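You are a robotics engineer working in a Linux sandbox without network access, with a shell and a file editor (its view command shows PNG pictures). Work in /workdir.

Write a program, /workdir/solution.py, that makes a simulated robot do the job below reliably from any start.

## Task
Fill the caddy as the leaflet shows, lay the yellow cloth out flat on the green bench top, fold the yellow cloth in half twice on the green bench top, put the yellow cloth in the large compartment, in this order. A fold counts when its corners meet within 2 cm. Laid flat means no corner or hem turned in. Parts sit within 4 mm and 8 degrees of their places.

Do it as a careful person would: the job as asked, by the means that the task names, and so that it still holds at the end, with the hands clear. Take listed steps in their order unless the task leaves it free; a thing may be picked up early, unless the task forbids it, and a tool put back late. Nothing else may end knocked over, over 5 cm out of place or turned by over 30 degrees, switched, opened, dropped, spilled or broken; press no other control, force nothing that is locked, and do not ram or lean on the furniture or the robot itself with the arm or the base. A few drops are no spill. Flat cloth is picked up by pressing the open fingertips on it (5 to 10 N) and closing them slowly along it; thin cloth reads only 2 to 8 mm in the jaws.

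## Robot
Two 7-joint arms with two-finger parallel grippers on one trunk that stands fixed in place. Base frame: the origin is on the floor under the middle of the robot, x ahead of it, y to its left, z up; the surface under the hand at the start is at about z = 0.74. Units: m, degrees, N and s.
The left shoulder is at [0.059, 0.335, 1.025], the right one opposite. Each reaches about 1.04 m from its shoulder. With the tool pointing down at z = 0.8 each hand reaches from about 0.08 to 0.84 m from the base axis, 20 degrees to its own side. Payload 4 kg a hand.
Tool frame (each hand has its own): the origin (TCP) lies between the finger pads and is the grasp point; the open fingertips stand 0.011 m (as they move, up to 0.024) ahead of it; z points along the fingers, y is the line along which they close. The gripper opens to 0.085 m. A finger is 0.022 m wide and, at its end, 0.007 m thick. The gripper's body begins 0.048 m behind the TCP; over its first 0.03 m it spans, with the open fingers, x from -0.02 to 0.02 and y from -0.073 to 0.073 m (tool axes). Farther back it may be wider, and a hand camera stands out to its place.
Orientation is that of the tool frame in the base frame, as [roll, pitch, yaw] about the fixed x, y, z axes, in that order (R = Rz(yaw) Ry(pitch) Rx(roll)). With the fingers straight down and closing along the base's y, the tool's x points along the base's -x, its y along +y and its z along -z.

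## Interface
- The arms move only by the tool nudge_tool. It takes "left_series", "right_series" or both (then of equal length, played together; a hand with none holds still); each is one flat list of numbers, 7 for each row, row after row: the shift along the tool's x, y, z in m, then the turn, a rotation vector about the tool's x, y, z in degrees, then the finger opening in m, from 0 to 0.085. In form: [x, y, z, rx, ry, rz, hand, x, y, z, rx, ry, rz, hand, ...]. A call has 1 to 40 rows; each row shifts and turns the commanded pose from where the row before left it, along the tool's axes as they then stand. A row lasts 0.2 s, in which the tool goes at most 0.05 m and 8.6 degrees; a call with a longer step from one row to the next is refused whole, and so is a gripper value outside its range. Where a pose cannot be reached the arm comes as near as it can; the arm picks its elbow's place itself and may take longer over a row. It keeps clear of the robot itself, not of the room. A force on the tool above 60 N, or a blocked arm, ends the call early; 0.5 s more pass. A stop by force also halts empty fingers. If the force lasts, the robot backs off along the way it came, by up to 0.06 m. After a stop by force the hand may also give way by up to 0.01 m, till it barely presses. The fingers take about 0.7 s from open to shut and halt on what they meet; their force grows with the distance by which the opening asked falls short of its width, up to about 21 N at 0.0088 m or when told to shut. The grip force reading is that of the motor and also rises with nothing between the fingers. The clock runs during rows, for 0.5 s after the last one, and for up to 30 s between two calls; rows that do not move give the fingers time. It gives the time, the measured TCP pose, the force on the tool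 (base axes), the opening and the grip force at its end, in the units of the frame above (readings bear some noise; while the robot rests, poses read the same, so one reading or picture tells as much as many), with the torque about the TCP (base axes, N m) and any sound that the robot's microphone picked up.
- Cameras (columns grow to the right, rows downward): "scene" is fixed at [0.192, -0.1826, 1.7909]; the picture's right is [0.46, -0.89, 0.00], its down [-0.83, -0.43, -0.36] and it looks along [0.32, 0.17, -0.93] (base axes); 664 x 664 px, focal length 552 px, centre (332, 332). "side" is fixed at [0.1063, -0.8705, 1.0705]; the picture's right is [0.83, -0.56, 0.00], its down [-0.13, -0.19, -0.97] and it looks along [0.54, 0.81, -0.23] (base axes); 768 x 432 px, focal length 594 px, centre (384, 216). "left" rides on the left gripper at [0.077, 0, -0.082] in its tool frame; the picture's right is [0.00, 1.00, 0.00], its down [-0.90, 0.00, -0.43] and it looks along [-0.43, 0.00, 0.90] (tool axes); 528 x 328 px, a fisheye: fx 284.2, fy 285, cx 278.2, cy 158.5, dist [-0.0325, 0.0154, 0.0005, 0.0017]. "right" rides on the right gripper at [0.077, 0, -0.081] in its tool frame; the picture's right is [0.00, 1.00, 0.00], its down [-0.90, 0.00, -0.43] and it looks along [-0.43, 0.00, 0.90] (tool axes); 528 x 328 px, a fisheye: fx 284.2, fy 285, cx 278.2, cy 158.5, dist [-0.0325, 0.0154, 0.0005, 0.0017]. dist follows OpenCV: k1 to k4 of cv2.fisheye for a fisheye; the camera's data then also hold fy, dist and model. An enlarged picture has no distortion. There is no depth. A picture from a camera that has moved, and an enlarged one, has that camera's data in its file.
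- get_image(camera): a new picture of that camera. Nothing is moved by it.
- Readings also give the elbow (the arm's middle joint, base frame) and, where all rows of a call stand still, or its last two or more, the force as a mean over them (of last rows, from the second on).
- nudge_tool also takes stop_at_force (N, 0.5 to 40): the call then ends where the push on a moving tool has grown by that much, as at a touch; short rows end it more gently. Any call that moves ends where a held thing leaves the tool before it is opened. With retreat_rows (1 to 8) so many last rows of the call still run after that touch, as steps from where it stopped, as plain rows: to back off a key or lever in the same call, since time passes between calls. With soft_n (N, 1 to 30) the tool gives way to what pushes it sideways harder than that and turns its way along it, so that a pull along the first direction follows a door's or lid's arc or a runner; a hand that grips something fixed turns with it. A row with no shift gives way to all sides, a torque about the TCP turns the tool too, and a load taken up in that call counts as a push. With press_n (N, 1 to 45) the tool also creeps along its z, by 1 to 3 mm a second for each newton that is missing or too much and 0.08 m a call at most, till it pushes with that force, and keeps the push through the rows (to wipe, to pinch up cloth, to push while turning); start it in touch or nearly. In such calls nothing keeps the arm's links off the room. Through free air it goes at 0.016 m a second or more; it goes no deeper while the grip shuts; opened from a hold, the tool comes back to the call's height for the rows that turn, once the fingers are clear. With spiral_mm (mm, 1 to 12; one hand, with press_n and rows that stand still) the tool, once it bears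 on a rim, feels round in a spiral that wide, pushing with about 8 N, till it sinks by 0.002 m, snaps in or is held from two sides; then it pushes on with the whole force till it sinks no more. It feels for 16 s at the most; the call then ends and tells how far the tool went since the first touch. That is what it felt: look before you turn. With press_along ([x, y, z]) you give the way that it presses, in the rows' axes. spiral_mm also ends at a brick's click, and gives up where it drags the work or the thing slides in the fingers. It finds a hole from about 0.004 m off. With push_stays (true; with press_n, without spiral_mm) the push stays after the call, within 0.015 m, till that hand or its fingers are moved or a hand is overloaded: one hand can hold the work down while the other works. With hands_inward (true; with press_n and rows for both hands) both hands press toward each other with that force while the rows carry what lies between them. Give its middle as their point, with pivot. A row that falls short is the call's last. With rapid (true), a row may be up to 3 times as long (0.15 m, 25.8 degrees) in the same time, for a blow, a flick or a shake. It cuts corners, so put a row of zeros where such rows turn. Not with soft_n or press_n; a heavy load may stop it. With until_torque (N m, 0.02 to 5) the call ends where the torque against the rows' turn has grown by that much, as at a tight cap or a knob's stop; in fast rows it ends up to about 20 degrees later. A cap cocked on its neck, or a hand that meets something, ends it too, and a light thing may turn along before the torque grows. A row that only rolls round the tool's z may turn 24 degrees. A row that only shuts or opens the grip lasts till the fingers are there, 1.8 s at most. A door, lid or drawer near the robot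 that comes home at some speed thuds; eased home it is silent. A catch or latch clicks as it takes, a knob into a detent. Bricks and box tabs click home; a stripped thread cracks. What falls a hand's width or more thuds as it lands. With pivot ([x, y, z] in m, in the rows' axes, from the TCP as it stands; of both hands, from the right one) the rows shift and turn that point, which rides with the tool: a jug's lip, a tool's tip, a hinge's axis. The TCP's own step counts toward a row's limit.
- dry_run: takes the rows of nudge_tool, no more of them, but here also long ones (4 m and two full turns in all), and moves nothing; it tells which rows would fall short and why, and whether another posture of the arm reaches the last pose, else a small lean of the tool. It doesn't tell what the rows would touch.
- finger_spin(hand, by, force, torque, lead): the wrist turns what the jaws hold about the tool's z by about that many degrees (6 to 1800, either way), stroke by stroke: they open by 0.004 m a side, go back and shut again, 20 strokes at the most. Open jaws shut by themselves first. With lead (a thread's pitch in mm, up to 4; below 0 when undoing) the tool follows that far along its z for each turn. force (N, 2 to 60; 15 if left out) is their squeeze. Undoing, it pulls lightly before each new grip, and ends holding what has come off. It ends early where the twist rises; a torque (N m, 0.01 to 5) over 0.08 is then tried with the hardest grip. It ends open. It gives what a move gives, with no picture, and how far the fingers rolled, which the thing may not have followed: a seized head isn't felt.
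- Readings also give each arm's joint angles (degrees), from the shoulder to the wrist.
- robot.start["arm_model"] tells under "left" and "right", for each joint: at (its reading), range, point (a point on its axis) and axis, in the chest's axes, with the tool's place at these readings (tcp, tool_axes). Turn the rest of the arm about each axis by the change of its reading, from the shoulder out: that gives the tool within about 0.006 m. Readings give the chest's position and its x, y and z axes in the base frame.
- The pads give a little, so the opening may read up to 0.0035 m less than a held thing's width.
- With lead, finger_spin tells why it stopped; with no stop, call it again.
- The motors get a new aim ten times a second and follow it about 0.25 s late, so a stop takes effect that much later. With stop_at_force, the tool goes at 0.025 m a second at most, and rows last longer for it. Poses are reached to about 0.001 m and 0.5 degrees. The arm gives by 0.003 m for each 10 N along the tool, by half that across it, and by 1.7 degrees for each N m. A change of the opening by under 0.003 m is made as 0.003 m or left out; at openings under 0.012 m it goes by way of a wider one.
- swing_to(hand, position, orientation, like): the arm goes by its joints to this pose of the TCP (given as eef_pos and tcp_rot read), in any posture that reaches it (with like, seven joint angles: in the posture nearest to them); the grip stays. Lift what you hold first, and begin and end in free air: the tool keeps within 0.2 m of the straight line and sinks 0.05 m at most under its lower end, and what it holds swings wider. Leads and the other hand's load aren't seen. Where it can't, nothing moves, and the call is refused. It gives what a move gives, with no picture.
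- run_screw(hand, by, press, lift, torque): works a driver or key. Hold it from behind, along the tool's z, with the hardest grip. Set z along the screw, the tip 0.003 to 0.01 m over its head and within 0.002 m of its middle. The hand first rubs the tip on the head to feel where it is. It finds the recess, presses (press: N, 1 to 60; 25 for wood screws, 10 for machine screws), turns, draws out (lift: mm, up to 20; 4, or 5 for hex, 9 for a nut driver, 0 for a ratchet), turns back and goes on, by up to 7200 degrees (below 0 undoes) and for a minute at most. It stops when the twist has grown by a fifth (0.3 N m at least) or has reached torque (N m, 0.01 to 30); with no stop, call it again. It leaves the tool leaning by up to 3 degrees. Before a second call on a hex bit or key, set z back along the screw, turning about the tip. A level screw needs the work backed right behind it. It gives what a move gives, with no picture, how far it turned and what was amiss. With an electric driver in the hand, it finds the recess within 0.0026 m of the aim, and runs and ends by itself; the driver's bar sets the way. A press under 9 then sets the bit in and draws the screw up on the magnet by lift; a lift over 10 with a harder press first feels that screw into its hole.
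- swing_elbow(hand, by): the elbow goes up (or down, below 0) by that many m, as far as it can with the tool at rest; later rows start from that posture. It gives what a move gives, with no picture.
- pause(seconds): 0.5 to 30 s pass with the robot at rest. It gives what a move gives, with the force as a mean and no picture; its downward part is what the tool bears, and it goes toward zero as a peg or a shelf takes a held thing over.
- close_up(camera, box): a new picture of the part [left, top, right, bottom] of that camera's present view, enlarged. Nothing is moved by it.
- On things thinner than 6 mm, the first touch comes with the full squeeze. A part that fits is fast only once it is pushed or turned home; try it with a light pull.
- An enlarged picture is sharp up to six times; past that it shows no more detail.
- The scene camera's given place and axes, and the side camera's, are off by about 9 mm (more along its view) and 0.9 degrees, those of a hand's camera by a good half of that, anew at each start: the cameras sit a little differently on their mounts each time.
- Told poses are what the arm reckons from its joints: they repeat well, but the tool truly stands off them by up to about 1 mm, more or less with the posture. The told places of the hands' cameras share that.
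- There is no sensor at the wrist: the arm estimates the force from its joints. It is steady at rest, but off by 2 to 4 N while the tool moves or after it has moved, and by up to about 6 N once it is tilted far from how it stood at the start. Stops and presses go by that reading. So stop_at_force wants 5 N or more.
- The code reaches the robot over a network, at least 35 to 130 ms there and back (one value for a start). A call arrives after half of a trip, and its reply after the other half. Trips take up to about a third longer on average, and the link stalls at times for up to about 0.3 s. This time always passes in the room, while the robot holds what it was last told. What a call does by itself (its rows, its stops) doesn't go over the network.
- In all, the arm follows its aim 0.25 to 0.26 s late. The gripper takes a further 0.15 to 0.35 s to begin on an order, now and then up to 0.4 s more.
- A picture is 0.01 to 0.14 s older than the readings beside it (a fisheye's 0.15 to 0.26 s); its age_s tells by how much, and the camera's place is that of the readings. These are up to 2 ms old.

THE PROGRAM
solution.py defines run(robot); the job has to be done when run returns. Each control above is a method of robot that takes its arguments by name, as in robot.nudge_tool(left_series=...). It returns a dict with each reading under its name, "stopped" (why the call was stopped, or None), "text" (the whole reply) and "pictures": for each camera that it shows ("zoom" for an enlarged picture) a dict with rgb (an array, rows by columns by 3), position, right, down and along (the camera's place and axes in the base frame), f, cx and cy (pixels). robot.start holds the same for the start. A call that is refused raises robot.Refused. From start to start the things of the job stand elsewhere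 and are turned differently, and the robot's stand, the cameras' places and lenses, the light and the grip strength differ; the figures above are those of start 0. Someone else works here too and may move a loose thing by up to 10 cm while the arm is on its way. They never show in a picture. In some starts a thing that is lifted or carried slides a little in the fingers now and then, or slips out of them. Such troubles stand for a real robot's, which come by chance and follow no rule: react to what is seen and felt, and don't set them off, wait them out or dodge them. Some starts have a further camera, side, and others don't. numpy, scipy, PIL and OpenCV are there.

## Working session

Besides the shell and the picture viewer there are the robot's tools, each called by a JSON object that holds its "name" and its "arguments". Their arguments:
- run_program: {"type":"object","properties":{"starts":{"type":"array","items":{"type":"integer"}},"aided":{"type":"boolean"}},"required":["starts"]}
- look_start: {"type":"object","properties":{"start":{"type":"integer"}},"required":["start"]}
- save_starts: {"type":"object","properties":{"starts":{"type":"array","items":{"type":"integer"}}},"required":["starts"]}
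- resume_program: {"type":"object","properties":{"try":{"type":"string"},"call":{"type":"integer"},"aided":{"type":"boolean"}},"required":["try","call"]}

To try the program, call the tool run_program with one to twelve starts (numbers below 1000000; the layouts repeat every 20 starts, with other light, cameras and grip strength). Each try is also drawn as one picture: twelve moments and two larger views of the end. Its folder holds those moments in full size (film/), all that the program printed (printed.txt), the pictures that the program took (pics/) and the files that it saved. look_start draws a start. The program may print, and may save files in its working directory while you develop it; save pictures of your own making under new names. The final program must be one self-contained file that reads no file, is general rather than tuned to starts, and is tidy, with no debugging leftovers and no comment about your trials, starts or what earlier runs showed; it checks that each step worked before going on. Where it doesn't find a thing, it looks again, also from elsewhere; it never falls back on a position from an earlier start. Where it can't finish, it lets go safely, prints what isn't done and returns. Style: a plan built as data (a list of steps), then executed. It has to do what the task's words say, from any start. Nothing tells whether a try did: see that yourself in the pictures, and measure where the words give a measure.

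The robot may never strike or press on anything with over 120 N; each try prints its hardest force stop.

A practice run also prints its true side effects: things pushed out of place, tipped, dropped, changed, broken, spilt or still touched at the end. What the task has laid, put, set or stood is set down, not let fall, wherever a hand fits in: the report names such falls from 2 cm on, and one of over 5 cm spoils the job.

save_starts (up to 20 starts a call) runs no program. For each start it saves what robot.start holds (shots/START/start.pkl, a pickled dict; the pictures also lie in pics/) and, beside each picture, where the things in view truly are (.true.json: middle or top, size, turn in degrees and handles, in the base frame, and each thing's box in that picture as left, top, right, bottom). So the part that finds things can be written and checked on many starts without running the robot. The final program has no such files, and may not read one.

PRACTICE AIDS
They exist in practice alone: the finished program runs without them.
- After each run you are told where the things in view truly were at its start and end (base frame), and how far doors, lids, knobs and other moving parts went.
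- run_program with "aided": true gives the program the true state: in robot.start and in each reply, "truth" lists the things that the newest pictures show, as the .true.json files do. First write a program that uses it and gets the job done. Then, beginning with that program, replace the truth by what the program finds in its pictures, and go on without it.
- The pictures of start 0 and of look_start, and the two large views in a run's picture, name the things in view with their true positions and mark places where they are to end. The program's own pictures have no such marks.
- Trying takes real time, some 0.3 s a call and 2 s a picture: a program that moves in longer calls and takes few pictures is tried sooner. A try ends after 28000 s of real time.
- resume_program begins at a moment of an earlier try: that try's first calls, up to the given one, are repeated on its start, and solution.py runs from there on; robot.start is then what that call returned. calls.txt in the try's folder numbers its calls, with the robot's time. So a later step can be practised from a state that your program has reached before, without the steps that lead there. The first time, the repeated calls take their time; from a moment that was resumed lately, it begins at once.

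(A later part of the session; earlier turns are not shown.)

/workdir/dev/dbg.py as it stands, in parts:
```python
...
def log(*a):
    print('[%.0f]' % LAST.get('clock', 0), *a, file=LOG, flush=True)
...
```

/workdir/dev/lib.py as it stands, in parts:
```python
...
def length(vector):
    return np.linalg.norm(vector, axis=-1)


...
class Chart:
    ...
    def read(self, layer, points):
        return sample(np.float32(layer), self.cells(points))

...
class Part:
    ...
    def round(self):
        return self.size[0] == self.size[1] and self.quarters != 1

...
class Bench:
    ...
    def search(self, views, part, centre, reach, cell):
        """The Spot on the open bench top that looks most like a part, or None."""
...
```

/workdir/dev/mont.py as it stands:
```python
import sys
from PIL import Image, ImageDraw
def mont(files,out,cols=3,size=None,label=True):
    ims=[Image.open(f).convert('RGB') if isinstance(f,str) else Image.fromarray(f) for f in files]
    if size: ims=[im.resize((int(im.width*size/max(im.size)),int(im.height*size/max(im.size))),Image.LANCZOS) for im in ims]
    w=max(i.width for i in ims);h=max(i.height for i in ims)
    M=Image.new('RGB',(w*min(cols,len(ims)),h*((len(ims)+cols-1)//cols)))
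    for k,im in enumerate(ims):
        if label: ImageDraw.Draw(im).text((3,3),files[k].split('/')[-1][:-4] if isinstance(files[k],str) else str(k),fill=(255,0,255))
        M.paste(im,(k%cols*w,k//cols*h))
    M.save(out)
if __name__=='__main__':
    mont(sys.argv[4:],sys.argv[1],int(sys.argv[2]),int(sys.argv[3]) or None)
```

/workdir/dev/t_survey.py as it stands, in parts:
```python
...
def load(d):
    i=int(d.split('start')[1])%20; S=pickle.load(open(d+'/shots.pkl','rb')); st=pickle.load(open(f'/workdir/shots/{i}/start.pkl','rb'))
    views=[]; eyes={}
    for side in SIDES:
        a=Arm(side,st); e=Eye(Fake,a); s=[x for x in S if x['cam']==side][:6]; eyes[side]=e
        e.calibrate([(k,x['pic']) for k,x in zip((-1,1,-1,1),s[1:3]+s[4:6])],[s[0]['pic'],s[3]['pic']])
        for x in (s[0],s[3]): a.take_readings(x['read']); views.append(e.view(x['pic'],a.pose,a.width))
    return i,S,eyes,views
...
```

{"name": "run_program", "arguments": {"starts": [160,161,162,163,164,165,166,167,168,169,170,171], "aided": true}}

```text
start 160: the program ran to its end; ended at 1402 s after 536 calls; force stops 0; side effects: polish cloth is still touched; picture: runs/150_start160/film.png
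truly, at the start (base frame, m): wooden caddy middle [0.602, -0.34, 0.755], turned 97.0 degrees; divider middle [0.385, 0.171, 0.758], turned -89.0 degrees; cream shoe brush middle [0.63, -0.097, 0.759], turned 122.0 degrees; black shoe brush middle [0.472, 0.231, 0.759], turned -76.0 degrees; round dauber middle [0.569, 0.365, 0.758], turned 64.0 degrees; red wax tin middle [0.533, 0.113, 0.752], turned -120.0 degrees; yellow cloth middle [0.663, 0.229, 0.763], its own corners [[0.652, 0.242, 0.741], [0.665, 0.139, 0.741], [0.658, 0.328, 0.757], [0.635, 0.34, 0.741]], 21% lying open; green bench top top [0.68, -0.1, 0.74], turned -90.0 degrees; large compartment top [0.544, -0.348, 0.746], turned 97.0 degrees; shoe care set leaflet middle [0.909, -0.103, 0.873], turned -89.0 degrees
truly, at the end (base frame, m): wooden caddy middle [0.595, -0.341, 0.755], turned 97.0 degrees; divider middle [0.647, -0.334, 0.764], turned -83.0 degrees; cream shoe brush middle [0.687, -0.36, 0.765], turned 97.0 degrees; black shoe brush middle [0.739, -0.353, 0.765], turned -83.0 degrees; round dauber middle [0.675, -0.261, 0.764], turned 28.0 degrees; red wax tin middle [0.727, -0.256, 0.758], turned -175.0 degrees; yellow cloth middle [0.542, 0.029, 0.743], its own corners [[0.4, 0.177, 0.742], [0.685, 0.16, 0.744], [0.676, -0.12, 0.745], [0.409, -0.106, 0.754]], 95% lying open; green bench top top [0.68, -0.1, 0.74], turned -90.0 degrees; large compartment top [0.537, -0.348, 0.746], turned 97.0 degrees
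dauber: it slipped out of the fingers
cloth: the fingers did not get hold of it
cloth: the fingers did not get hold of it
fold the cloth in half again: it does not lie as it should
cloth: it slipped out of the fingers

start 161: the program ran to its end; ended at 1402 s after 512 calls; force stops 0; side effects: none; picture: runs/150_start161/film.png
truly, at the start (base frame, m): wooden caddy middle [0.545, -0.225, 0.755], turned -17.0 degrees; divider middle [0.344, 0.277, 0.758], turned -97.0 degrees; cream shoe brush middle [0.54, 0.05, 0.759], turned 87.0 degrees; black shoe brush middle [0.375, 0.109, 0.759], turned 164.0 degrees; round dauber middle [0.487, 0.207, 0.758], turned 11.0 degrees; red wax tin middle [0.355, 0.504, 0.752], turned -139.0 degrees; yellow cloth middle [0.608, 0.293, 0.762], its own corners [[0.59, 0.291, 0.741], [0.63, 0.202, 0.742], [0.544, 0.363, 0.753], [0.584, 0.399, 0.742]], 18% lying open; green bench top top [0.63, 0.0, 0.74], turned -90.0 degrees; large compartment top [0.562, -0.168, 0.746], turned -17.0 degrees
truly, at the end (base frame, m): wooden caddy middle [0.545, -0.226, 0.755], turned -17.0 degrees; divider middle [0.531, -0.276, 0.764], turned 163.0 degrees; cream shoe brush middle [0.491, -0.304, 0.765], turned -17.0 degrees; black shoe brush middle [0.476, -0.351, 0.765], turned 163.0 degrees; round dauber middle [0.585, -0.33, 0.764], turned -5.0 degrees; red wax tin middle [0.571, -0.379, 0.758], turned 104.0 degrees; yellow cloth middle [0.509, 0.198, 0.742], its own corners [[0.334, 0.104, 0.741], [0.421, 0.359, 0.741], [0.664, 0.275, 0.758], [0.59, 0.046, 0.746]], 95% lying open; green bench top top [0.63, 0.0, 0.74], turned -90.0 degrees; large compartment top [0.562, -0.17, 0.746], turned -17.0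 degrees; shoe care set leaflet middle [0.824, 0.038, 0.873], turned -88.0 degrees
slide the cloth toward the caddy: it does not lie as it should
cloth: it slipped out of the fingers

start 162: the program ran to its end; ended at 1402 s after 518 calls; force stops 1, the hardest at 66 N; side effects: none; picture: runs/150_start162/film.png
truly, at the start (base frame, m): wooden caddy middle [0.426, -0.245, 0.755], turned 64.0 degrees; divider middle [0.369, 0.212, 0.758], turned -70.0 degrees; cream shoe brush middle [0.225, 0.081, 0.759], turned -91.0 degrees; black shoe brush middle [0.323, 0.056, 0.759], turned -178.0 degrees; round dauber middle [0.47, 0.406, 0.758], turned -27.0 degrees; red wax tin middle [0.275, 0.501, 0.752], turned 153.0 degrees; yellow cloth middle [0.497, 0.269, 0.757], its own corners [[0.524, 0.267, 0.741], [0.511, 0.145, 0.746], [0.447, 0.297, 0.753], [0.546, 0.389, 0.741]], 22% lying open; green bench top top [0.53, 0.0, 0.74], turned -90.0 degrees; large compartment top [0.373, -0.219, 0.746], turned 64.0 degrees; shoe care set leaflet middle [0.753, -0.013, 0.873], turned -91.0 degrees
truly, at the end (base frame, m): wooden caddy middle [0.445, -0.245, 0.755], turned 65.0 degrees; divider middle [0.492, -0.267, 0.764], turned -115.0 degrees; cream shoe brush middle [0.512, -0.309, 0.765], turned -115.0 degrees; black shoe brush middle [0.56, -0.332, 0.765], turned 65.0 degrees; round dauber middle [0.554, -0.223, 0.764], turned -18.0 degrees; red wax tin middle [0.601, -0.245, 0.758], turned 66.0 degrees; yellow cloth middle [0.425, 0.616, 0.742], its own corners [[0.423, 0.658, 0.689], [0.425, 0.683, 0.696], [0.413, 0.682, 0.706], [0.432, 0.695, 0.719]], 25% lying open; green bench top top [0.53, 0.0, 0.74], turned -90.0 degrees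; large compartment top [0.391, -0.22, 0.746], turned 65.0 degrees
divider: it slipped out of the fingers
red tin: it slipped out of the fingers
cloth: the fingers did not get hold of it
cloth: the arms stand awkwardly
cloth: the hands did not get through with it
cloth: the arms stand awkwardly

start 163: the program ran to its end; ended at 1401 s after 581 calls; force stops 0; side effects: polish cloth is still touched; picture: runs/150_start163/film.png
truly, at the start (base frame, m): wooden caddy middle [0.516, -0.3, 0.755], turned 158.0 degrees; divider middle [0.319, 0.284, 0.758], turned -90.0 degrees; cream shoe brush middle [0.546, 0.038, 0.759], turned 131.0 degrees; black shoe brush middle [0.368, -0.038, 0.759], turned -179.0 degrees; round dauber middle [0.454, 0.315, 0.758], turned 78.0 degrees; red wax tin middle [0.361, 0.136, 0.752], turned -157.0 degrees; yellow cloth middle [0.606, 0.237, 0.759], its own corners [[0.608, 0.243, 0.741], [0.596, 0.123, 0.744], [0.642, 0.345, 0.762], [0.615, 0.353, 0.742]], 22% lying open; green bench top top [0.63, 0.0, 0.74], turned -90.0 degrees; large compartment top [0.494, -0.354, 0.746], turned 158.0 degrees
truly, at the end (base frame, m): wooden caddy middle [0.521, -0.302, 0.755], turned 157.0 degrees; divider middle [0.541, -0.255, 0.764], turned 157.0 degrees; cream shoe brush middle [0.584, -0.231, 0.765], turned 157.0 degrees; black shoe brush middle [0.603, -0.185, 0.765], turned 157.0 degrees; round dauber middle [0.493, -0.194, 0.764], turned 53.0 degrees; red wax tin middle [0.512, -0.145, 0.758], turned 179.0 degrees; yellow cloth middle [0.483, 0.107, 0.743], its own corners [[0.351, 0.26, 0.741], [0.605, 0.213, 0.747], [0.617, 0.018, 0.754], [0.35, -0.024, 0.741]], 85% lying open; green bench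 top top [0.63, 0.0, 0.74], turned -90.0 degrees; large compartment top [0.498, -0.357, 0.746], turned 157.0 degrees; shoe care set leaflet middle [0.835, -0.066, 0.873], turned -88.0 degrees
cloth: the fingers did not get hold of it
cloth: the fingers did not get hold of it
put the cloth in the large compartment: the fingers did not get hold of it
put the cloth in the large compartment: it does not lie as it should
cloth: it slipped out of the fingers

start 164: the program ran to its end; ended at 1402 s after 523 calls; force stops 0; side effects: polish cloth is still touched; picture: runs/150_start164/film.png
truly, at the start (base frame, m): wooden caddy middle [0.527, -0.278, 0.755], turned -108.0 degrees; divider middle [0.335, 0.296, 0.758], turned -75.0 degrees; cream shoe brush middle [0.571, 0.109, 0.759], turned -140.0 degrees; black shoe brush middle [0.465, -0.034, 0.759], turned -154.0 degrees; round dauber middle [0.42, 0.352, 0.758], turned 33.0 degrees; red wax tin middle [0.488, 0.202, 0.752], turned 8.0 degrees; yellow cloth middle [0.638, 0.288, 0.759], its own corners [[0.618, 0.305, 0.741], [0.627, 0.179, 0.743], [0.754, 0.353, 0.749], [0.637, 0.409, 0.742]], 24% lying open; green bench top top [0.63, 0.0, 0.74], turned -90.0 degrees; large compartment top [0.583, -0.297, 0.746], turned -108.0 degrees
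truly, at the end (base frame, m): wooden caddy middle [0.528, -0.279, 0.755], turned -108.0 degrees; divider middle [0.479, -0.262, 0.764], turned -108.0 degrees; cream shoe brush middle [0.452, -0.224, 0.765], turned -108.0 degrees; black shoe brush middle [0.404, -0.208, 0.765], turned -108.0 degrees; round dauber middle [0.423, -0.316, 0.764], turned 18.0 degrees; red wax tin middle [0.375, -0.3, 0.758], turned -28.0 degrees; yellow cloth middle [0.397, 0.08, 0.744], its own corners [[0.333, 0.23, 0.744], [0.328, 0.224, 0.746], [0.327, -0.068, 0.741], [0.334, -0.056, 0.758]], 50% lying open; green bench top top [0.63, 0.0, 0.74], turned -90.0 degrees; large compartment top [0.584, -0.298, 0.746], turned -108.0 degrees; shoe care set leaflet middle [0.85, -0.01, 0.873], turned -91.0 degrees
cloth: the fingers did not get hold of it
fold the cloth in half again: it does not lie as it should
cloth: the fingers did not get hold of it

start 165: the program ran to its end; ended at 940 s after 388 calls; force stops 0; side effects: none; picture: runs/150_start165/film.png
truly, at the start (base frame, m): wooden caddy middle [0.418, -0.523, 0.755], turned -146.0 degrees; divider middle [0.271, 0.152, 0.758], turned -96.0 degrees; cream shoe brush middle [0.409, -0.051, 0.759], turned 18.0 degrees; black shoe brush middle [0.399, 0.128, 0.759], turned 69.0 degrees; round dauber middle [0.237, -0.037, 0.758], turned 106.0 degrees; red wax tin middle [0.269, 0.315, 0.752], turned 5.0 degrees; yellow cloth middle [0.506, 0.152, 0.761], its own corners [[0.505, 0.169, 0.741], [0.49, 0.051, 0.743], [0.631, 0.133, 0.741], [0.509, 0.293, 0.742]], 28% lying open; green bench top top [0.53, -0.15, 0.74], turned -90.0 degrees; large compartment top [0.451, -0.571, 0.746], turned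 -146.0 degrees; shoe care set leaflet middle [0.748, -0.258, 0.873], turned -91.0 degrees
truly, at the end (base frame, m): wooden caddy middle [0.419, -0.521, 0.755], turned -145.0 degrees; divider middle [0.389, -0.478, 0.764], turned -145.0 degrees; cream shoe brush middle [0.393, -0.43, 0.765], turned 35.0 degrees; black shoe brush middle [0.364, -0.388, 0.765], turned 35.0 degrees; round dauber middle [0.311, -0.486, 0.764], turned -24.0 degrees; red wax tin middle [0.285, -0.445, 0.758], turned -65.0 degrees; yellow cloth middle [0.454, -0.568, 0.75], its own corners [[0.45, -0.47, 0.748], [0.448, -0.47, 0.747], [0.446, -0.47, 0.758], [0.453, -0.469, 0.749]], 27% lying open; green bench top top [0.53, -0.15, 0.74], turned -90.0 degrees; large compartment top [0.452, -0.57, 0.746], turned -145.0 degrees
divider: it slipped out of the fingers
black brush: it slipped out of the fingers
black brush: it slipped out of the fingers

start 166: the program ran to its end; ended at 1406 s after 549 calls; force stops 0; side effects: polish cloth is still touched; picture: runs/150_start166/film.png
truly, at the start (base frame, m): wooden caddy middle [0.641, -0.394, 0.755], turned -4.0 degrees; divider middle [0.452, 0.169, 0.758], turned -109.0 degrees; cream shoe brush middle [0.584, 0.347, 0.759], turned -99.0 degrees; black shoe brush middle [0.701, -0.064, 0.759], turned -90.0 degrees; round dauber middle [0.623, 0.014, 0.758], turned 80.0 degrees; red wax tin middle [0.419, 0.379, 0.752], turned 139.0 degrees; yellow cloth middle [0.674, 0.165, 0.763], its own corners [[0.662, 0.178, 0.741], [0.679, 0.072, 0.742], [0.613, 0.201, 0.741], [0.651, 0.268, 0.742]], 19% lying open; green bench top top [0.68, -0.1, 0.74], turned -90.0 degrees; large compartment top [0.645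, -0.335, 0.746], turned -4.0 degrees; shoe care set leaflet middle [0.884, -0.139, 0.873], turned -89.0 degrees
truly, at the end (base frame, m): wooden caddy middle [0.642, -0.397, 0.755], turned -4.0 degrees; divider middle [0.639, -0.45, 0.764], turned 176.0 degrees; cream shoe brush middle [0.606, -0.483, 0.765], turned 176.0 degrees; black shoe brush middle [0.602, -0.536, 0.765], turned 176.0 degrees; round dauber middle [0.703, -0.491, 0.764], turned 54.0 degrees; red wax tin middle [0.699, -0.541, 0.758], turned 47.0 degrees; yellow cloth middle [0.538, 0.063, 0.742], its own corners [[0.384, -0.075, 0.742], [0.406, 0.214, 0.756], [0.658, 0.176, 0.742], [0.659, -0.073, 0.743]], 95% lying open; green bench top top [0.68, -0.1, 0.74], turned -90.0 degrees; large compartment top [0.646, -0.338, 0.746], turned -4.0 degrees; shoe care set leaflet middle [0.884, -0.139, 0.873], turned -89.0 degrees
divider: it slipped out of the fingers
divider: it slipped out of the fingers
dauber: it slipped out of the fingers
dauber: it slipped out of the fingers
cloth: the fingers did not get hold of it
cloth: it slipped out of the fingers
cloth: the fingers did not get hold of it
cloth: the fingers did not get hold of it
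cloth: it slipped out of the fingers
cloth: it slipped out of the fingers

start 167: the program ran to its end; ended at 783 s after 368 calls; force stops 0; side effects: caddy tin on the floor; picture: runs/150_start167/film.png
truly, at the start (base frame, m): wooden caddy middle [0.634, -0.155, 0.755], turned 9.0 degrees; divider middle [0.409, 0.334, 0.758], turned -89.0 degrees; cream shoe brush middle [0.526, 0.325, 0.759], turned -16.0 degrees; black shoe brush middle [0.636, 0.493, 0.759], turned 177.0 degrees; round dauber middle [0.547, 0.156, 0.758], turned -104.0 degrees; red wax tin middle [0.359, 0.349, 0.752], turned 160.0 degrees; yellow cloth middle [0.661, 0.291, 0.762], its own corners [[0.645, 0.314, 0.741], [0.663, 0.2, 0.742], [0.606, 0.305, 0.756], [0.615, 0.394, 0.741]], 19% lying open; green bench top top [0.68, 0.05, 0.74], turned -90.0 degrees; large compartment top [0.625, -0.096, 0.746], turned 9.0 degrees; shoe care set leaflet middle [0.913, -0.028, 0.873], turned -89.0 degrees
truly, at the end (base frame, m): wooden caddy middle [0.638, -0.159, 0.755], turned 9.0 degrees; divider middle [0.647, -0.21, 0.764], turned -171.0 degrees; cream shoe brush middle [0.623, -0.252, 0.765], turned -171.0 degrees; black shoe brush middle [0.631, -0.302, 0.765], turned 9.0 degrees; round dauber middle [0.719, -0.237, 0.764], turned -122.0 degrees; red wax tin middle [0.315, -0.111, 0.012], turned 147.0 degrees; yellow cloth middle [0.661, 0.291, 0.762], its own corners [[0.645, 0.314, 0.741], [0.663, 0.2, 0.742], [0.606, 0.305, 0.756], [0.615, 0.394, 0.741]], 19% lying open; green bench top top [0.68, 0.05, 0.74], turned -90.0 degrees; large compartment top [0.629, -0.1, 0.746], turned 9.0 degrees
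divider: it slipped out of the fingers
red tin: it slipped out of the fingers
red tin: it slipped out of the fingers
red tin: the fingers did not get hold of it
red tin: the fingers did not get hold of it
red tin: the fingers did not get hold of it
Stopped: no hand can take the red tin up where it lies. Not done: put the red tin in its place; lay the cloth out flat; fold the cloth in half; fold the cloth in half again; smooth the cloth's corners down; slide the cloth toward the caddy; put the cloth in the large compartment; see that it lies within the walls; take the hands clear

start 168: the program ran to its end; ended at 1401 s after 536 calls; force stops 0; side effects: none; picture: runs/150_start168/film.png
truly, at the start (base frame, m): wooden caddy middle [0.454, -0.221, 0.755], turned -34.0 degrees; divider middle [0.306, 0.201, 0.758], turned -70.0 degrees; cream shoe brush middle [0.483, 0.067, 0.759], turned -59.0 degrees; black shoe brush middle [0.39, 0.103, 0.759], turned 93.0 degrees; round dauber middle [0.381, 0.452, 0.758], turned 146.0 degrees; red wax tin middle [0.56, 0.465, 0.752], turned -69.0 degrees; yellow cloth middle [0.538, 0.288, 0.759], its own corners [[0.518, 0.305, 0.741], [0.527, 0.179, 0.743], [0.654, 0.353, 0.749], [0.537, 0.409, 0.742]], 24% lying open; green bench top top [0.53, 0.0, 0.74], turned -90.0 degrees; large compartment top [0.486, -0.172, 0.746], turned -34.0 degrees; shoe care set leaflet middle [0.759, 0.0, 0.873], turned -90.0 degrees
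truly, at the end (base frame, m): wooden caddy middle [0.458, -0.218, 0.755], turned -34.0 degrees; divider middle [0.428, -0.261, 0.764], turned -34.0 degrees; cream shoe brush middle [0.385, -0.275, 0.765], turned -34.0 degrees; black shoe brush middle [0.356, -0.317, 0.765], turned 146.0 degrees; round dauber middle [0.465, -0.329, 0.764], turned 110.0 degrees; red wax tin middle [0.436, -0.37, 0.758], turned -132.0 degrees; yellow cloth middle [0.475, 0.368, 0.754], its own corners [[0.403, 0.354, 0.741], [0.406, 0.328, 0.75], [0.418, 0.345, 0.741], [0.389, 0.326, 0.741]], 21% lying open; green bench top top [0.53, 0.0, 0.74], turned -90.0 degrees; large compartment top [0.49, -0.169, 0.746], turned -34.0 degrees
dauber: it is not where it was
cloth: the fingers did not get hold of it
fold the cloth in half: the arms stand awkwardly
fold the cloth in half again: it does not lie as it should
slide the cloth toward the caddy: it does not lie as it should
cloth: the fingers did not get hold of it

start 169: the program ran to its end; ended at 994 s after 441 calls; force stops 0; side effects: none; picture: runs/150_start169/film.png
truly, at the start (base frame, m): wooden caddy middle [0.527, -0.234, 0.755], turned 147.0 degrees; divider middle [0.389, 0.277, 0.758], turned -109.0 degrees; cream shoe brush middle [0.551, 0.116, 0.759], turned 174.0 degrees; black shoe brush middle [0.48, 0.384, 0.759], turned -89.0 degrees; round dauber middle [0.349, 0.03, 0.758], turned 6.0 degrees; red wax tin middle [0.516, 0.484, 0.752], turned 22.0 degrees; yellow cloth middle [0.638, 0.288, 0.759], its own corners [[0.618, 0.305, 0.741], [0.627, 0.179, 0.743], [0.753, 0.353, 0.749], [0.637, 0.41, 0.742]], 24% lying open; green bench top top [0.63, 0.0, 0.74], turned -90.0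 degrees; large compartment top [0.495, -0.284, 0.746], turned 147.0 degrees; shoe care set leaflet middle [0.86, 0.053, 0.873], turned -92.0 degrees
truly, at the end (base frame, m): wooden caddy middle [0.52, -0.243, 0.755], turned 147.0 degrees; divider middle [0.548, -0.199, 0.764], turned 147.0 degrees; cream shoe brush middle [0.594, -0.186, 0.765], turned 147.0 degrees; black shoe brush middle [0.621, -0.142, 0.765], turned 147.0 degrees; round dauber middle [0.512, -0.132, 0.764], turned -24.0 degrees; red wax tin middle [0.539, -0.09, 0.758], turned -43.0 degrees; yellow cloth middle [0.48, -0.292, 0.75], its own corners [[0.471, -0.196, 0.75], [0.445, -0.198, 0.753], [0.446, -0.194, 0.747], [0.465, -0.204, 0.756]], 27% lying open; green bench top top [0.63, 0.0, 0.74], turned -90.0 degrees; large compartment top [0.488, -0.293, 0.746], turned 147.0 degrees

start 170: the program ran to its end; ended at 914 s after 385 calls; force stops 0; side effects: none; picture: runs/150_start170/film.png
truly, at the start (base frame, m): wooden caddy middle [0.669, -0.366, 0.755], turned 106.0 degrees; divider middle [0.5, 0.29, 0.758], turned -91.0 degrees; cream shoe brush middle [0.653, 0.084, 0.759], turned -56.0 degrees; black shoe brush middle [0.427, 0.089, 0.759], turned 68.0 degrees; round dauber middle [0.449, 0.325, 0.758], turned -161.0 degrees; red wax tin middle [0.376, 0.386, 0.752], turned -176.0 degrees; yellow cloth middle [0.633, 0.389, 0.76], its own corners [[0.624, 0.398, 0.741], [0.639, 0.264, 0.742], [0.581, 0.394, 0.755], [0.59, 0.495, 0.741]], 23% lying open; green bench top top [0.68, 0.05, 0.74], turned -90.0 degrees; large compartment top [0.612, -0.382, 0.746], turned 106.0 degrees
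truly, at the end (base frame, m): wooden caddy middle [0.663, -0.368, 0.755], turned 106.0 degrees; divider middle [0.713, -0.354, 0.764], turned -74.0 degrees; cream shoe brush middle [0.757, -0.373, 0.765], turned 106.0 degrees; black shoe brush middle [0.806, -0.359, 0.765], turned -74.0 degrees; round dauber middle [0.73, -0.278, 0.764], turned 132.0 degrees; red wax tin middle [0.78, -0.263, 0.758], turned 140.0 degrees; yellow cloth middle [0.612, -0.382, 0.75], its own corners [[0.632, -0.286, 0.754], [0.624, -0.284, 0.747], [0.643, -0.288, 0.748], [0.647, -0.287, 0.747]], 28% lying open; green bench top top [0.68, 0.05, 0.74], turned -90.0 degrees; large compartment top [0.606, -0.384, 0.746], turned 106.0 degrees
dauber: it slipped out of the fingers

start 171: the program ran to its end; ended at 1403 s after 564 calls; force stops 0; side effects: none; picture: runs/150_start171/film.png
truly, at the start (base frame, m): wooden caddy middle [0.471, -0.528, 0.755], turned 65.0 degrees; divider middle [0.266, 0.101, 0.758], turned -99.0 degrees; cream shoe brush middle [0.426, -0.169, 0.759], turned -79.0 degrees; black shoe brush middle [0.305, -0.064, 0.759], turned -12.0 degrees; round dauber middle [0.44, 0.214, 0.758], turned 63.0 degrees; red wax tin middle [0.48, 0.025, 0.752], turned -126.0 degrees; yellow cloth middle [0.55, 0.234, 0.76], its own corners [[0.534, 0.249, 0.741], [0.546, 0.14, 0.742], [0.53, 0.33, 0.76], [0.524, 0.332, 0.741]], 19% lying open; green bench top top [0.53, -0.1, 0.74], turned -90.0 degrees; large compartment top [0.417, -0.503, 0.746], turned 65.0 degrees; shoe care set leaflet middle [0.723, -0.061, 0.873], turned -99.0 degrees
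truly, at the end (base frame, m): wooden caddy middle [0.468, -0.527, 0.755], turned 66.0 degrees; divider middle [0.516, -0.549, 0.764], turned -114.0 degrees; cream shoe brush middle [0.538, -0.592, 0.765], turned -114.0 degrees; black shoe brush middle [0.584, -0.613, 0.765], turned -114.0 degrees; round dauber middle [0.578, -0.503, 0.764], turned -19.0 degrees; red wax tin middle [0.625, -0.524, 0.758], turned 151.0 degrees; yellow cloth middle [0.428, 0.309, 0.742], its own corners [[0.617, 0.382, 0.75], [0.356, 0.499, 0.741], [0.237, 0.243, 0.741], [0.497, 0.12, 0.75]], 99% lying open; green bench top top [0.53, -0.1, 0.74], turned -90.0 degrees; large compartment top [0.414, -0.503, 0.746], turned 66.0 degrees
fold the cloth in half: the arms stand awkwardly
smooth the cloth's corners down: the arms stand awkwardly
put the cloth in the large compartment: the fingers did not get hold of it
put the cloth in the large compartment: the fingers did not get hold of it
put the cloth in the large compartment: the fingers did not get hold of it
put the cloth in the large compartment: the fingers did not get hold of it
put the cloth in the large compartment: the fingers did not get hold of it
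put the cloth in the large compartment: the fingers did not get hold of it
put the cloth in the large compartment: it went amiss time and again
cloth: it slipped out of the fingers
cloth: the fingers did not get hold of it
cloth: the fingers did not get hold of it
```

```bash
cd /workdir; for d in runs/150_start16[0-4] runs/150_start168 runs/150_start169 runs/150_start17*; do echo "== $d"; grep -E "STEP (lay|fold|smooth|slide|put the cl|see)|expect|SPOILT|MISHAP (fold|smooth|slide|put the cloth)|lifted|bend |bowed|room" $d/log.txt | awk '/STEP lay/{print; f=0; next} /STEP fold/{f=1} f' | uniq -f1 | sed -E 's/STEP //; s/ the cloth//; s/ +/ /g; s/lifted \[\] //' | cut -c1-70 | tr '\n' '|' | cut -c1-1700; echo; done
```

```text
== runs/150_start160
[295] lay out flat 164|[952] fold in half 376|[952] expect 1 [300. 299.] lack 10 fill 0.967|[978] [0.0024, 0.0024]|[1002] expect 2 [303. 150.] lack 9 fill 0.947|[1002] fold in half again 394|[1002] expect 2 [303. 150.] lack 9 fill 0.947|[1018] expect 2 [294. 153.] lack 13 fill 0.949|[1031] [0.0024]|[1055] expect 4 [155. 152.] lack 9 fill 0.921|[1055] SPOILT it does not lie as it should|[1055] lay out flat 415|

== runs/150_start161
[321] lay out flat 164|[695] fold in half 288|[695] expect 1 [299. 297.] lack 11 fill 0.975|[721] [0.0023, 0.0023]|[752] expect 2 [301. 151.] lack 3 fill 0.965|[752] fold in half again 307|[752] expect 2 [301. 151.] lack 3 fill 0.965|[773] expect 2 [294. 152.] lack 5 fill 0.963|[787] [0.0023]|[811] expect 4 [151. 149.] lack 3 fill 0.962|[811] smooth's corners down 329|[811] expect 4 [151. 149.] lack 3 fill 0.962|[829] bend 55 -1 10 [0.4269 0.5862]|[842] bowed [-0.42 -0.65 4.12] 0.038|[845] slide toward the caddy 341|[849] expect 4 [150. 149.] lack 44 fill 0.875|[849] SPOILT it does not lie as it should|[849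] lay out flat 344|

== runs/150_start162
[371] lay out flat 190|[1249] fold in half 467|[1249] expect 1 [298. 297.] lack 9 fill 0.975|[1280] [0.0024, 0.0024]|[1310] expect 2 [301. 151.] lack 4 fill 0.970|[1310] fold in half again 486|[1310] expect 2 [301. 151.] lack 4 fill 0.970|[1331] expect 2 [292. 152.] lack 12 fill 0.955|[1345] [0.0027]|[1364] expect 4 [155. 148.] lack 6 fill 0.943|[1364] smooth's corners down 506|[1364] expect 4 [155. 148.] lack 6 fill 0.943|[1381] bend 55 -1 10 [0.4232 0.5869]|[1394] bowed [-1.24 1.43 4.32] 0.0376|[1398] slide toward the caddy 517| sheet = self.expect(4, slack=slack)| File "solution.py", line 2510, in expect|

== runs/150_start163
[587] lay out flat 304|[967] fold in half 433|[967] expect 1 [299. 297.] lack 9 fill 0.977|[996] [0.0026, 0.0026]|[1023] expect 2 [303. 152.] lack 6 fill 0.962|[1023] fold in half again 452|[1023] expect 2 [303. 152.] lack 6 fill 0.962|[1040] expect 2 [294. 153.] lack 12 fill 0.930|[1053] [0.0026]|[1077] expect 4 [152. 149.] lack 6 fill 0.946|[1077] smooth's corners down 474|[1077] expect 4 [152. 149.] lack 6 fill 0.946|[1096] bend 55 -1 10 [0.4244 0.5844]|[1111] bowed [-0.64 -0.46 5.24] 0.0378|[1114] slide toward the caddy 485|[1118] expect 4 [152. 149.] lack 16 fill 0.939|[1134] put in the large compartment 494|[1152] expect 4 [152. 149.] lack 6 fill 0.956|[1170] [0.0019]|[1174] MISHAP put in the large compartment the fingers did not get hol|[1191] expect 4 [149. 147.] lack 17 fill 0.953|[1191] SPOILT it does not lie as it should|[1191] lay out flat 517|

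== runs/150_start164
[301] lay out flat 157|[656] fold in half 281|[656] expect 1 [298. 298.] lack 12 fill 0.956|[688] [0.0024, 0.0024]|[716] expect 2 [299. 151.] lack 5 fill 0.972|[716] fold in half again 300|[716] expect 2 [299. 151.] lack 5 fill 0.972|[732] expect 2 [292. 149.] lack 14 fill 0.958|[745] [0.0024]|[765] expect 4 [160. 151.] lack 6 fill 0.910|[765] SPOILT it does not lie as it should|[765] lay out flat 320|[1357] fold in half 511|[1357] expect 1 [300. 298.] lack 10 fill 0.969|[1390] [0.0024, 0.0024]|

== runs/150_start168
[395] lay out flat 197|[674] fold in half 290|[674] expect 1 [299. 298.] lack 9 fill 0.971|[691] MISHAP fold in half the arms stand awkwardly|[706] expect 1 [301. 297.] lack 10 fill 0.965|[736] [0.0024, 0.0024]|[769] expect 2 [301. 151.] lack 4 fill 0.970|[769] fold in half again 321|[769] expect 2 [301. 151.] lack 4 fill 0.970|[790] expect 2 [292. 153.] lack 12 fill 0.955|[803] [0.0024]|[822] expect 4 [155. 152.] lack 9 fill 0.916|[822] SPOILT it does not lie as it should|[822] lay out flat 342|[1125] fold in half 439|[1125] expect 1 [298. 297.] lack 9 fill 0.973|[1154] [0.0024, 0.0024]|[1185] expect 2 [300. 150.] lack 6 fill 0.973|[1185] fold in half again 458|[1185] expect 2 [300. 150.] lack 6 fill 0.973|[1206] expect 2 [295. 152.] lack 5 fill 0.966|[1219] [0.0024]|[1243] expect 4 [152. 149.] lack 3 fill 0.950|[1243] smooth's corners down 480|[1243] expect 4 [152. 149.] lack 3 fill 0.950|[1259] bend 55 -1 10 [0.4445 0.5854]|[1273] bowed [0.15 0.18 4.5 ] 0.0372|[1277] slide toward the caddy 492|[1281] expect 4 [151. 149.] lack 35 fill 0.902|[1281] SPOILT it does not lie as it should|[1281] lay out flat 495|

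== runs/150_start169
[531] lay out flat 273|[771] fold in half 360|[771] expect 1 [298. 296.] lack 9 fill 0.976|[805] [0.0023, 0.0023]|[832] expect 2 [300. 149.] lack 6 fill 0.978|[832] fold in half again 379|[832] expect 2 [300. 149.] lack 6 fill 0.978|[848] expect 2 [293. 149.] lack 14 fill 0.953|[862] [0.0023]|[882] expect 4 [152. 152.] lack 6 fill 0.950|[882] smooth's corners down 399|[882] expect 4 [152. 152.] lack 6 fill 0.950|[901] bend 55 -1 10 [0.4241 0.5842]|[912] bowed [ 1.23 -0.26 4.52] 0.0377|[915] slide toward the caddy 410|[919] expect 4 [153. 150.] lack 29 fill 0.926|[933] put in the large compartment 418|[951] expect 4 [153. 151.] lack 3 fill 0.964|[970] [0.0035]|[983] see that it lies within the walls 437|[988] expect 4 [170. 151.] lack 9 fill 0.903|[988] room 24|

== runs/150_start170
[410] lay out flat 207|[686] fold in half 302|[686] expect 1 [298. 296.] lack 9 fill 0.978|[716] [0.0025, 0.0025]|[746] expect 2 [300. 148.] lack 2 fill 0.982|[746] fold in half again 321|[746] expect 2 [300. 148.] lack 2 fill 0.982|[768] expect 2 [287. 150.] lack 10 fill 0.959|[781] [0.0027]|[801] expect 4 [156. 152.] lack 3 fill 0.954|[801] smooth's corners down 342|[801] expect 4 [156. 152.] lack 3 fill 0.954|[820] bend 48 -1 20 [0.4405 0.6369]|[833] bowed [-0.97 2.1 2.03] 0.0372|[836] slide toward the caddy 354|[840] expect 4 [154. 153.] lack 18 fill 0.925|[858] put in the large compartment 362|[875] expect 4 [156. 152.] lack 2 fill 0.958|[893] [0.0045]|[905] see that it lies within the walls 381|[910] expect 4 [162. 158.] lack 1 fill 0.938|[910] room 12|

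== runs/150_start171
[265] lay out flat 145|[394] fold in half 192|[394] expect 1 [300. 297.] lack 5 fill 0.979|[414] MISHAP fold in half the arms stand awkwardly|[430] expect 1 [299. 297.] lack 5 fill 0.975|[464] [0.0022, 0.0022]|[496] expect 2 [300. 152.] lack 1 fill 0.974|[496] fold in half again 223|[496] expect 2 [300. 152.] lack 1 fill 0.974|[517] expect 2 [286. 152.] lack 7 fill 0.968|[530] [0.003]|[548] expect 4 [152. 152.] lack 1 fill 0.963|[548] smooth's corners down 243|[548] expect 4 [152. 152.] lack 1 fill 0.963|[565] bend 55 1 0 [0.426 0.4854]|[568] MISHAP smooth's corners down the arms stand awkwardly|[576] expect 4 [151. 150.] lack 4 fill 0.973|[588] bend 55 -1 0 [0.426 0.4854]|[599] bowed [2.29 1.35 3.12] 0.0377|[602] slide toward the caddy 266|[606] expect 4 [153. 151.] lack 21 fill 0.930|[623] put in the large compartment 275|[636] expect 4 [153. 151.] lack 0 fill 0.980|[650] [0.0011]|[654] MISHAP put in the large compartment the fingers did not get hold|[665] expect 4 [152. 149.] lack 3 fill 0.977|[677] [0.0019]|[681] MISHAP put in the large compartment the fingers did not get hold|[696] expect 4 [153. 151.] lack 4 fill 0.965|[707] [0.0]|[711] MISHAP put in the large compartment the fingers did not get hold|[725] expect 4 [153. 151.] lack 7 fill 0.957|[737] [0.0011]|[741] MISHAP put in the large compartment the fingers did not get hold|[752] expect 4 [152. 151.] lack 5 fill 0.963|[764] [0.0015]|[768] MISHAP put in the large compartment the fingers did not get hold|[782] expect 4 [152. 151.] lack 5 fill 0.956|[794] [0.0022]|[803] MISHAP put in the large compartment the fingers did not get hold|[807] SPOILT it went amiss time and again|[807] lay out flat 363|
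```

```bash
cd /workdir/dev; cat > gaps.py <<'EOF'
import pickle,sys,glob,re,numpy as np
from lib import *
for d in sorted(sum((glob.glob('/workdir/runs/'+a) for a in sys.argv[1:]),[])):
    try: S,M=pickle.load(open(d+'/sheets.pkl','rb'))
    except Exception: continue
    step=None; L=open(d+'/log.txt').read().splitlines(); out=[]
    for l in L:
        m=re.search(r'STEP (.*) \d+$',l)
        if m: step=m[1]
        m=re.search(r'SEE (\d+)',l)
        if 'SPOILT' in l: out.append('SPOILT\n   ')
        if m and not step.startswith('lay') and S[int(m[1])]['truth']:
            s=S[int(m[1])]; c=np.array(s['truth']['own_corners']); z=np.int32(np.round(1000*(c[:,2]-.74)))
            D=length(c[:,None]-c)*1000; X=length(c[:,None,:2]-c[:,:2])*1000
            if D.max()<90: out.append('#%s/%d Q xy%d 3d%d z%s |'%(m[1],s['n'],X.max(),D.max(),z.tolist()))
            elif np.sort(D,1)[:,1].max()<70: out.append('#%s/%d H xy%d 3d%d z%s |'%(m[1],s['n'],np.sort(X,1)[:,1].max(),np.sort(D,1)[:,1].max(),z.tolist()))
    print(d[14:],*out)
EOF
python3 gaps.py '150*' | sed 's/, /,/g'
```

```text
150_start160 #17/85 H xy29 3d29 z[8,20,1,11] | #18/88 H xy29 3d29 z[10,14,-10,14] | #19/91 Q xy27 3d28 z[2,2,14,9] | SPOILT
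   
150_start161 #13/77 H xy9 3d15 z[13,20,8,1] | #14/80 H xy10 3d15 z[4,20,8,-7] | #15/83 Q xy6 3d9 z[8,7,7,15] | #16/86 Q xy15 3d25 z[-38,-44,-48,-28] | SPOILT
   
150_start162 #22/105 H xy4 3d13 z[1,14,17,4] | #23/108 H xy5 3d13 z[1,14,5,-7] | #24/111 Q xy30 3d32 z[1,16,11,22] |
150_start163 #11/95 H xy7 3d16 z[15,17,3,1] | #12/98 H xy13 3d21 z[1,17,3,-16] | #13/101 Q xy17 3d25 z[6,16,3,26] | #14/104 Q xy12 3d20 z[-18,-30,-33,-17] | #15/108 Q xy12 3d12 z[5,3,1,6] | #16/112 Q xy12 3d12 z[4,3,1,6] | SPOILT
   
150_start164 #12/73 H xy7 3d11 z[12,10,1,1] | #13/76 H xy7 3d14 z[-2,10,1,-15] | #14/79 Q xy26 3d27 z[8,3,1,14] | SPOILT
   
150_start165 #9/80 H xy9 3d21 z[5,1,1,20] | #10/83 H xy7 3d31 z[5,1,-15,16] | #11/86 H xy13 3d31 z[5,1,-19,9] | #12/89 Q xy10 3d23 z[2,1,23,1] | #13/92 Q xy28 3d29 z[-44,-47,-37,-40] | #14/96 Q xy9 3d12 z[2,1,13,2] | #15/99 Q xy7 3d11 z[8,7,18,9] |
150_start166
150_start167
150_start168 #9/76 H xy6 3d6 z[1,1,1,2] | #10/79 H xy6 3d6 z[1,-16,-12,2] | #11/82 Q xy19 3d24 z[1,23,10,2] | SPOILT
    #21/104 H xy9 3d21 z[10,22,3,1] | #22/107 H xy10 3d20 z[3,22,3,-11] | #23/110 Q xy10 3d22 z[13,12,3,23] | #24/113 Q xy17 3d30 z[-24,-31,-42,-17] | SPOILT
   
150_start169 #9/82 H xy11 3d21 z[11,19,1,6] | #10/85 H xy11 3d21 z[3,19,1,-2] | #11/88 Q xy9 3d14 z[10,8,1,13] | #12/91 Q xy26 3d30 z[-44,-41,-47,-33] | #13/95 Q xy10 3d12 z[4,3,1,10] | #14/98 Q xy26 3d26 z[10,13,7,16] |
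150_start170 #8/75 H xy6 3d11 z[1,11,2,1] | #9/78 H xy11 3d17 z[-20,-6,2,1] | #10/81 Q xy15 3d20 z[19,5,3,1] | #11/84 Q xy21 3d26 z[-12,-17,-18,-28] | #12/88 Q xy19 3d19 z[8,1,2,1] | #13/91 Q xy23 3d23 z[14,7,8,7] |
150_start171 #6/60 H xy7 3d7 z[1,5,7,5] | #7/63 H xy7 3d12 z[-17,-7,7,6] | #8/66 Q xy5 3d14 z[20,10,9,6] | #9/69 Q xy13 3d27 z[7,-6,-11,-17] | #10/72 Q xy27 3d30 z[-31,-37,-40,-42] | #11/76 Q xy5 3d6 z[11,9,7,5] | #12/80 Q xy6 3d7 z[12,9,7,5] | #13/84 Q xy5 3d7 z[12,9,7,5] | #14/88 Q xy6 3d7 z[12,8,6,5] | #15/92 Q xy6 3d7 z[12,9,7,5] | #16/96 Q xy6 3d7 z[12,9,7,5] | SPOILT
   
```

```bash
cd /workdir; for d in runs/150_start16[0246]; do echo "== $d"; grep -E "SEE|pair|toss|fetch|wipe|MISHAP|STEP (lay|fold)" $d/log.txt | sed -E 's/\[[0-9]+\] //; s/SEE [0-9]+ cover ([0-9.]+) size .* lacks \[([0-9]+), ([0-9]+).*open ([0-9.]+).*/\1(\2,\3)/; s/wipe .*/W/; s/pair ([0-9.]+) ?(hem)?/P\1\2/; s/toss.*/T/; s/MISHAP.*(slipped|hold|awk|through).*/!\1/; s/STEP /\n/' | tr '\n' ' ' | cut -c1-1500; echo; done
```

```text
== runs/150_start160
!slipped  lay the cloth out flat 164 0.19(243,217) T 0.25(235,169) T 0.58(167,116) P0.03hem 0.67(95,60) P0.09 0.79(62,60) P0.09 !hold 0.80(69,48) T 0.49(203,148) T !hold 0.49(203,144) P0.04hem 0.50(143,79) T 0.43(193,160) P0.25 0.97(19,9) W 0.98(12,9) 0.98(13,9) W 0.98(15,5) P0.53 0.98(19,15) W 1.01(8,6) 1.01(9,6)  fold the cloth in half 376 0.50(149,147)  fold the cloth in half again 394 0.50(77,75) 0.25(216,159)  lay the cloth out flat 415 0.25(215,160) T 0.25(216,163) T 0.24(230,175) T 0.45(177,143) P0.25 0.87(31,22) W 0.87(29,24) W 0.83(44,33) P0.4 !slipped 0.44(188,127) P0.52 0.96(28,12) W     if sheet.cover > 0.8 and len(self.wiped) < 6 and self.wipe(list(filter(self.worth_wiping, lacks))[:3]):   File "solution.py", line 2472, in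 wipe 

== runs/150_start162
!slipped !slipped  lay the cloth out flat 190 0.21(243,231) T 0.60(138,72) P0.69 !hold 0.58(150,66) P0.12 !awk 0.58(150,65) T 0.60(166,111) T 0.41(175,173) P0.07 0.45(163,160) P0.07hem 0.42(155,143) T 0.36(195,193) P0.2 0.95(30,18) W 0.98(16,12) W 0.99(12,7) P0.48 !through 0.78(75,61) P0.11 0.94(59,16) W 0.96(58,7) P0.55 !awk 0.95(62,7) P0.13 1.00(13,9) P0.25 0.98(30,14) W 0.98(10,8) 0.98(20,9) W 1.01(4,2) 1.01(9,5)  fold the cloth in half 467 0.51(75,75)  fold the cloth in half again 486 0.49(144,143) 0.25(213,158) 

== runs/150_start164
 lay the cloth out flat 157 0.24(244,208) T 0.50(185,143) T 0.80(107,60) W 0.81(107,62) P0.41 !hold 0.79(110,60) P0.11 0.82(101,53) W 0.82(106,57) W 0.83(101,56) W 0.84(98,55) P0.47 0.98(12,10) W 0.99(12,7) 0.99(12,4)  fold the cloth in half 281 0.51(144,146)  fold the cloth in half again 300 0.48(147,146) 0.26(210,156)  lay the cloth out flat 320 0.25(213,158) T 0.25(212,157) T 0.46(178,151) P0.13 0.55(140,132) P0.24 !hold 0.53(148,132) P0.05hem 0.36(195,185) T 0.44(178,141) T 0.41(200,163) T 0.43(181,170) P0.24 0.95(29,23) W 0.96(32,21) P0.56 0.99(20,19) W 1.00(12,6) 1.00(12,10) W 1.01(9,4) 1.01(10,7)  fold the cloth in half 511 

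== runs/150_start166
!slipped !slipped !slipped !slipped  lay the cloth out flat 294 0.17(251,219) T 0.37(188,171) P0.41 !hold 0.36(185,172) P0.31 !slipped 0.27(232,169) T !hold 0.28(227,166) T !hold 0.28(230,170) T 0.40(177,169) T 0.45(177,171) T !slipped 0.33(212,169) T 0.37(207,178) P0.06hem 0.90(47,24) W 0.98(21,9) W 0.98(11,8) 0.99(15,9) P0.2 !slipped 0.59(153,121) P0.49 1.00(18,11) W 0.94(15,13) P0.23 0.98(15,10) W 0.98(13,11) P0.17 
```

```bash
cd /workdir/dev; python3 shear.py '150*'; grep -A4 -E "STEP put the cloth" ../runs/150_start171/log.txt | cut -c1-120; for d in ../runs/1[2-5][0-9]_start1*; do awk -v d=$(basename $d) '/STEP put the cloth/{f=1} /STEP lay/{f=0} f&&/move \[/{m=$3 $4 $5} f&&/gathered/{s=s" "m $3} f&&/laid/{s=s" laid"$3} END{if(s)print d,s}' $d/log.txt | tr -d "[]('" | sed 's/0\.00//g' | cut -c1-200; done; python3 gal2.py 4 150_start171:11,150_start171:12,150_start171:16,150_start169:14,150_start162:24,150_start164:14,150_start168:11,150_start163:16 2>&1 | tail -3; cat gal2.py | head -20
```

```text
150_start165 lane rel   12 bend   -0 along [0 1 3] [0 1 0] across [-2 -9 -3] [-2 -5  2] z [ 1  1 12] [ 1  2 11] [162. 158.] order [1 0 3 2]
150_start169 lane rel    9 bend    3 along [ 2 -3 -3] [ -7  -4 -14] across [-1  4  8] [-24   2 -17] z [3 2 9] [3 6 9] [170. 151.] order [2 0 1 3]
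150_start170 lane rel   -8 bend  -10 along [ 1 -2  4] [2 0 0] across [-19 -14  -4] [-23 -19  -8] z [0 1 7] [0 1 7] [162. 158.] order [1 3 2 0]
[623] STEP put the cloth in the large compartment 275
[632] caddy ([2.0, 0.4], -0.43)
[636] SEE 11 cover 0.26 size [153. 151.] lacks [204, 151, 149, 143]  | open 0.27 top 0.755 d 4 3 4 7 4 7
[636] expect 4 [153. 151.] lack 0 fill 0.980
[636] move [('right', 1, -10, [0.314, -0.225])] 0.0 [ 0.4234 -0.5843] 107 face 1
120_start113  laid36
120_start114  laid23
120_start117  laid2
120_start118  laid26
120_start120  laid32
120_start123  laid23
125_start124  laid48
125_start125  laid2
125_start127  laid32
125_start133  laid32
125_start134  laid35
135_start137  right,1,0,32 laid32
135_start140  right,1,0,36 laid32
135_start146  right,1,0,2 laid17
135_start147  right,1,0,0.0 right,1,0,29 laid24
145_start149  right,1,0,52 laid52
145_start150  right,1,0,19 right,1,0,27 laid27
145_start151  right,1,0,43 laid41
145_start152  right,1,0,37 laid37
145_start153  right,1,0,35 laid32
145_start154  right,1,0,3 laid3
145_start158  right,1,0,53 right,1,0,25
145_start159  right,1,0,15 right,1,0,19 right,1,0,3
150_start163  right,1,0,19
150_start165  right,1,0,52 laid32
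150_start169  right,1,0,64 laid32
150_start170  right,1,0,45 laid45
150_start171  right,1,-10,11 right,1,0,19 right,1,0,0.0 right,1,0,11 right,1,0,15 right,1,0,22
    ims=[draw(a.split(':')[0],int(i)) for a in sys.argv[2:] for i in a.split(':')[1].split(',')]
                              ~~~^^^
ValueError: invalid literal for int() with base 10: '150_start171'
"""gal2.py run:idx,idx ... : charts with true corners"""
import sys,pickle,glob,numpy as np,cv2
from mont import mont
def draw(d,i,R=None,px=1.6):
    S,M=pickle.load(open(glob.glob('/workdir/runs/'+d+'*')[0]+'/sheets.pkl','rb')); s=S[i]
    im=np.clip(np.float32(s['tint'])*np.array([75,100,80]),0,255).astype(np.uint8)
    c=(s['line'].min(0)+s['line'].max(0))/2; R=R or (s['line'].max(0)-s['line'].min(0)).max()/2+0.015
    k=440/(2*R); A=np.array([[s['cell']*k,0,(s['corner'][0]-c[0]+R)*k],[0,-s['cell']*k,(c[1]+R-s['corner'][1])*k]])
    im=cv2.warpAffine(im,A,(440,440),flags=cv2.INTER_CUBIC); im=np.clip((im.astype(float)-60)*1.5+40,0,255).astype(np.uint8)
    P=lambda p:(int((p[0]-c[0]+R)*k),int((c[1]+R-p[1])*k))
    if s['truth']:
        for j,p in enumerate(s['truth']['own_corners']):
            col=[(255,0,0),(0,0,255),(255,255,255),(0,0,0)][j]; cv2.circle(im,P(p),3,col,-1); cv2.putText(im,'%d:%d'%(j,round((p[2]-.74)*1000)),(5+60*j,435),0,0.5,col,1)
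    for n,nips,xy,yaw in M:
        nxt=S[i+1]['n'] if i+1<len(S) else 1e9
        if s['n']<=n<nxt:
            for p,v in nips: cv2.arrowedLine(im,P(p-0.02*v),P(p+0.0*v),(255,0,255),1,tipLength=0.3)
    cv2.putText(im,'%s:%d'%(d[-3:],i),(200,14),0,0.5,(255,255,255),1)
    return im
if __name__=='__main__':
```

View /workdir/my/a.png

```text
The path /workdir/my/a.png does not exist. Please provide a valid path.
```

```bash
cd /workdir/dev; python3 gal2.py 4 150_start171:11,16 150_start169:13,14 150_start162:23,24 150_start164:13,14 150_start168:10,11 150_start160:17 150_start163:16; ls -la ../my/a.png
```

```text
-rw-r--r-- 1 agent agent 2122033 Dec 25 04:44 ../my/a.png
```

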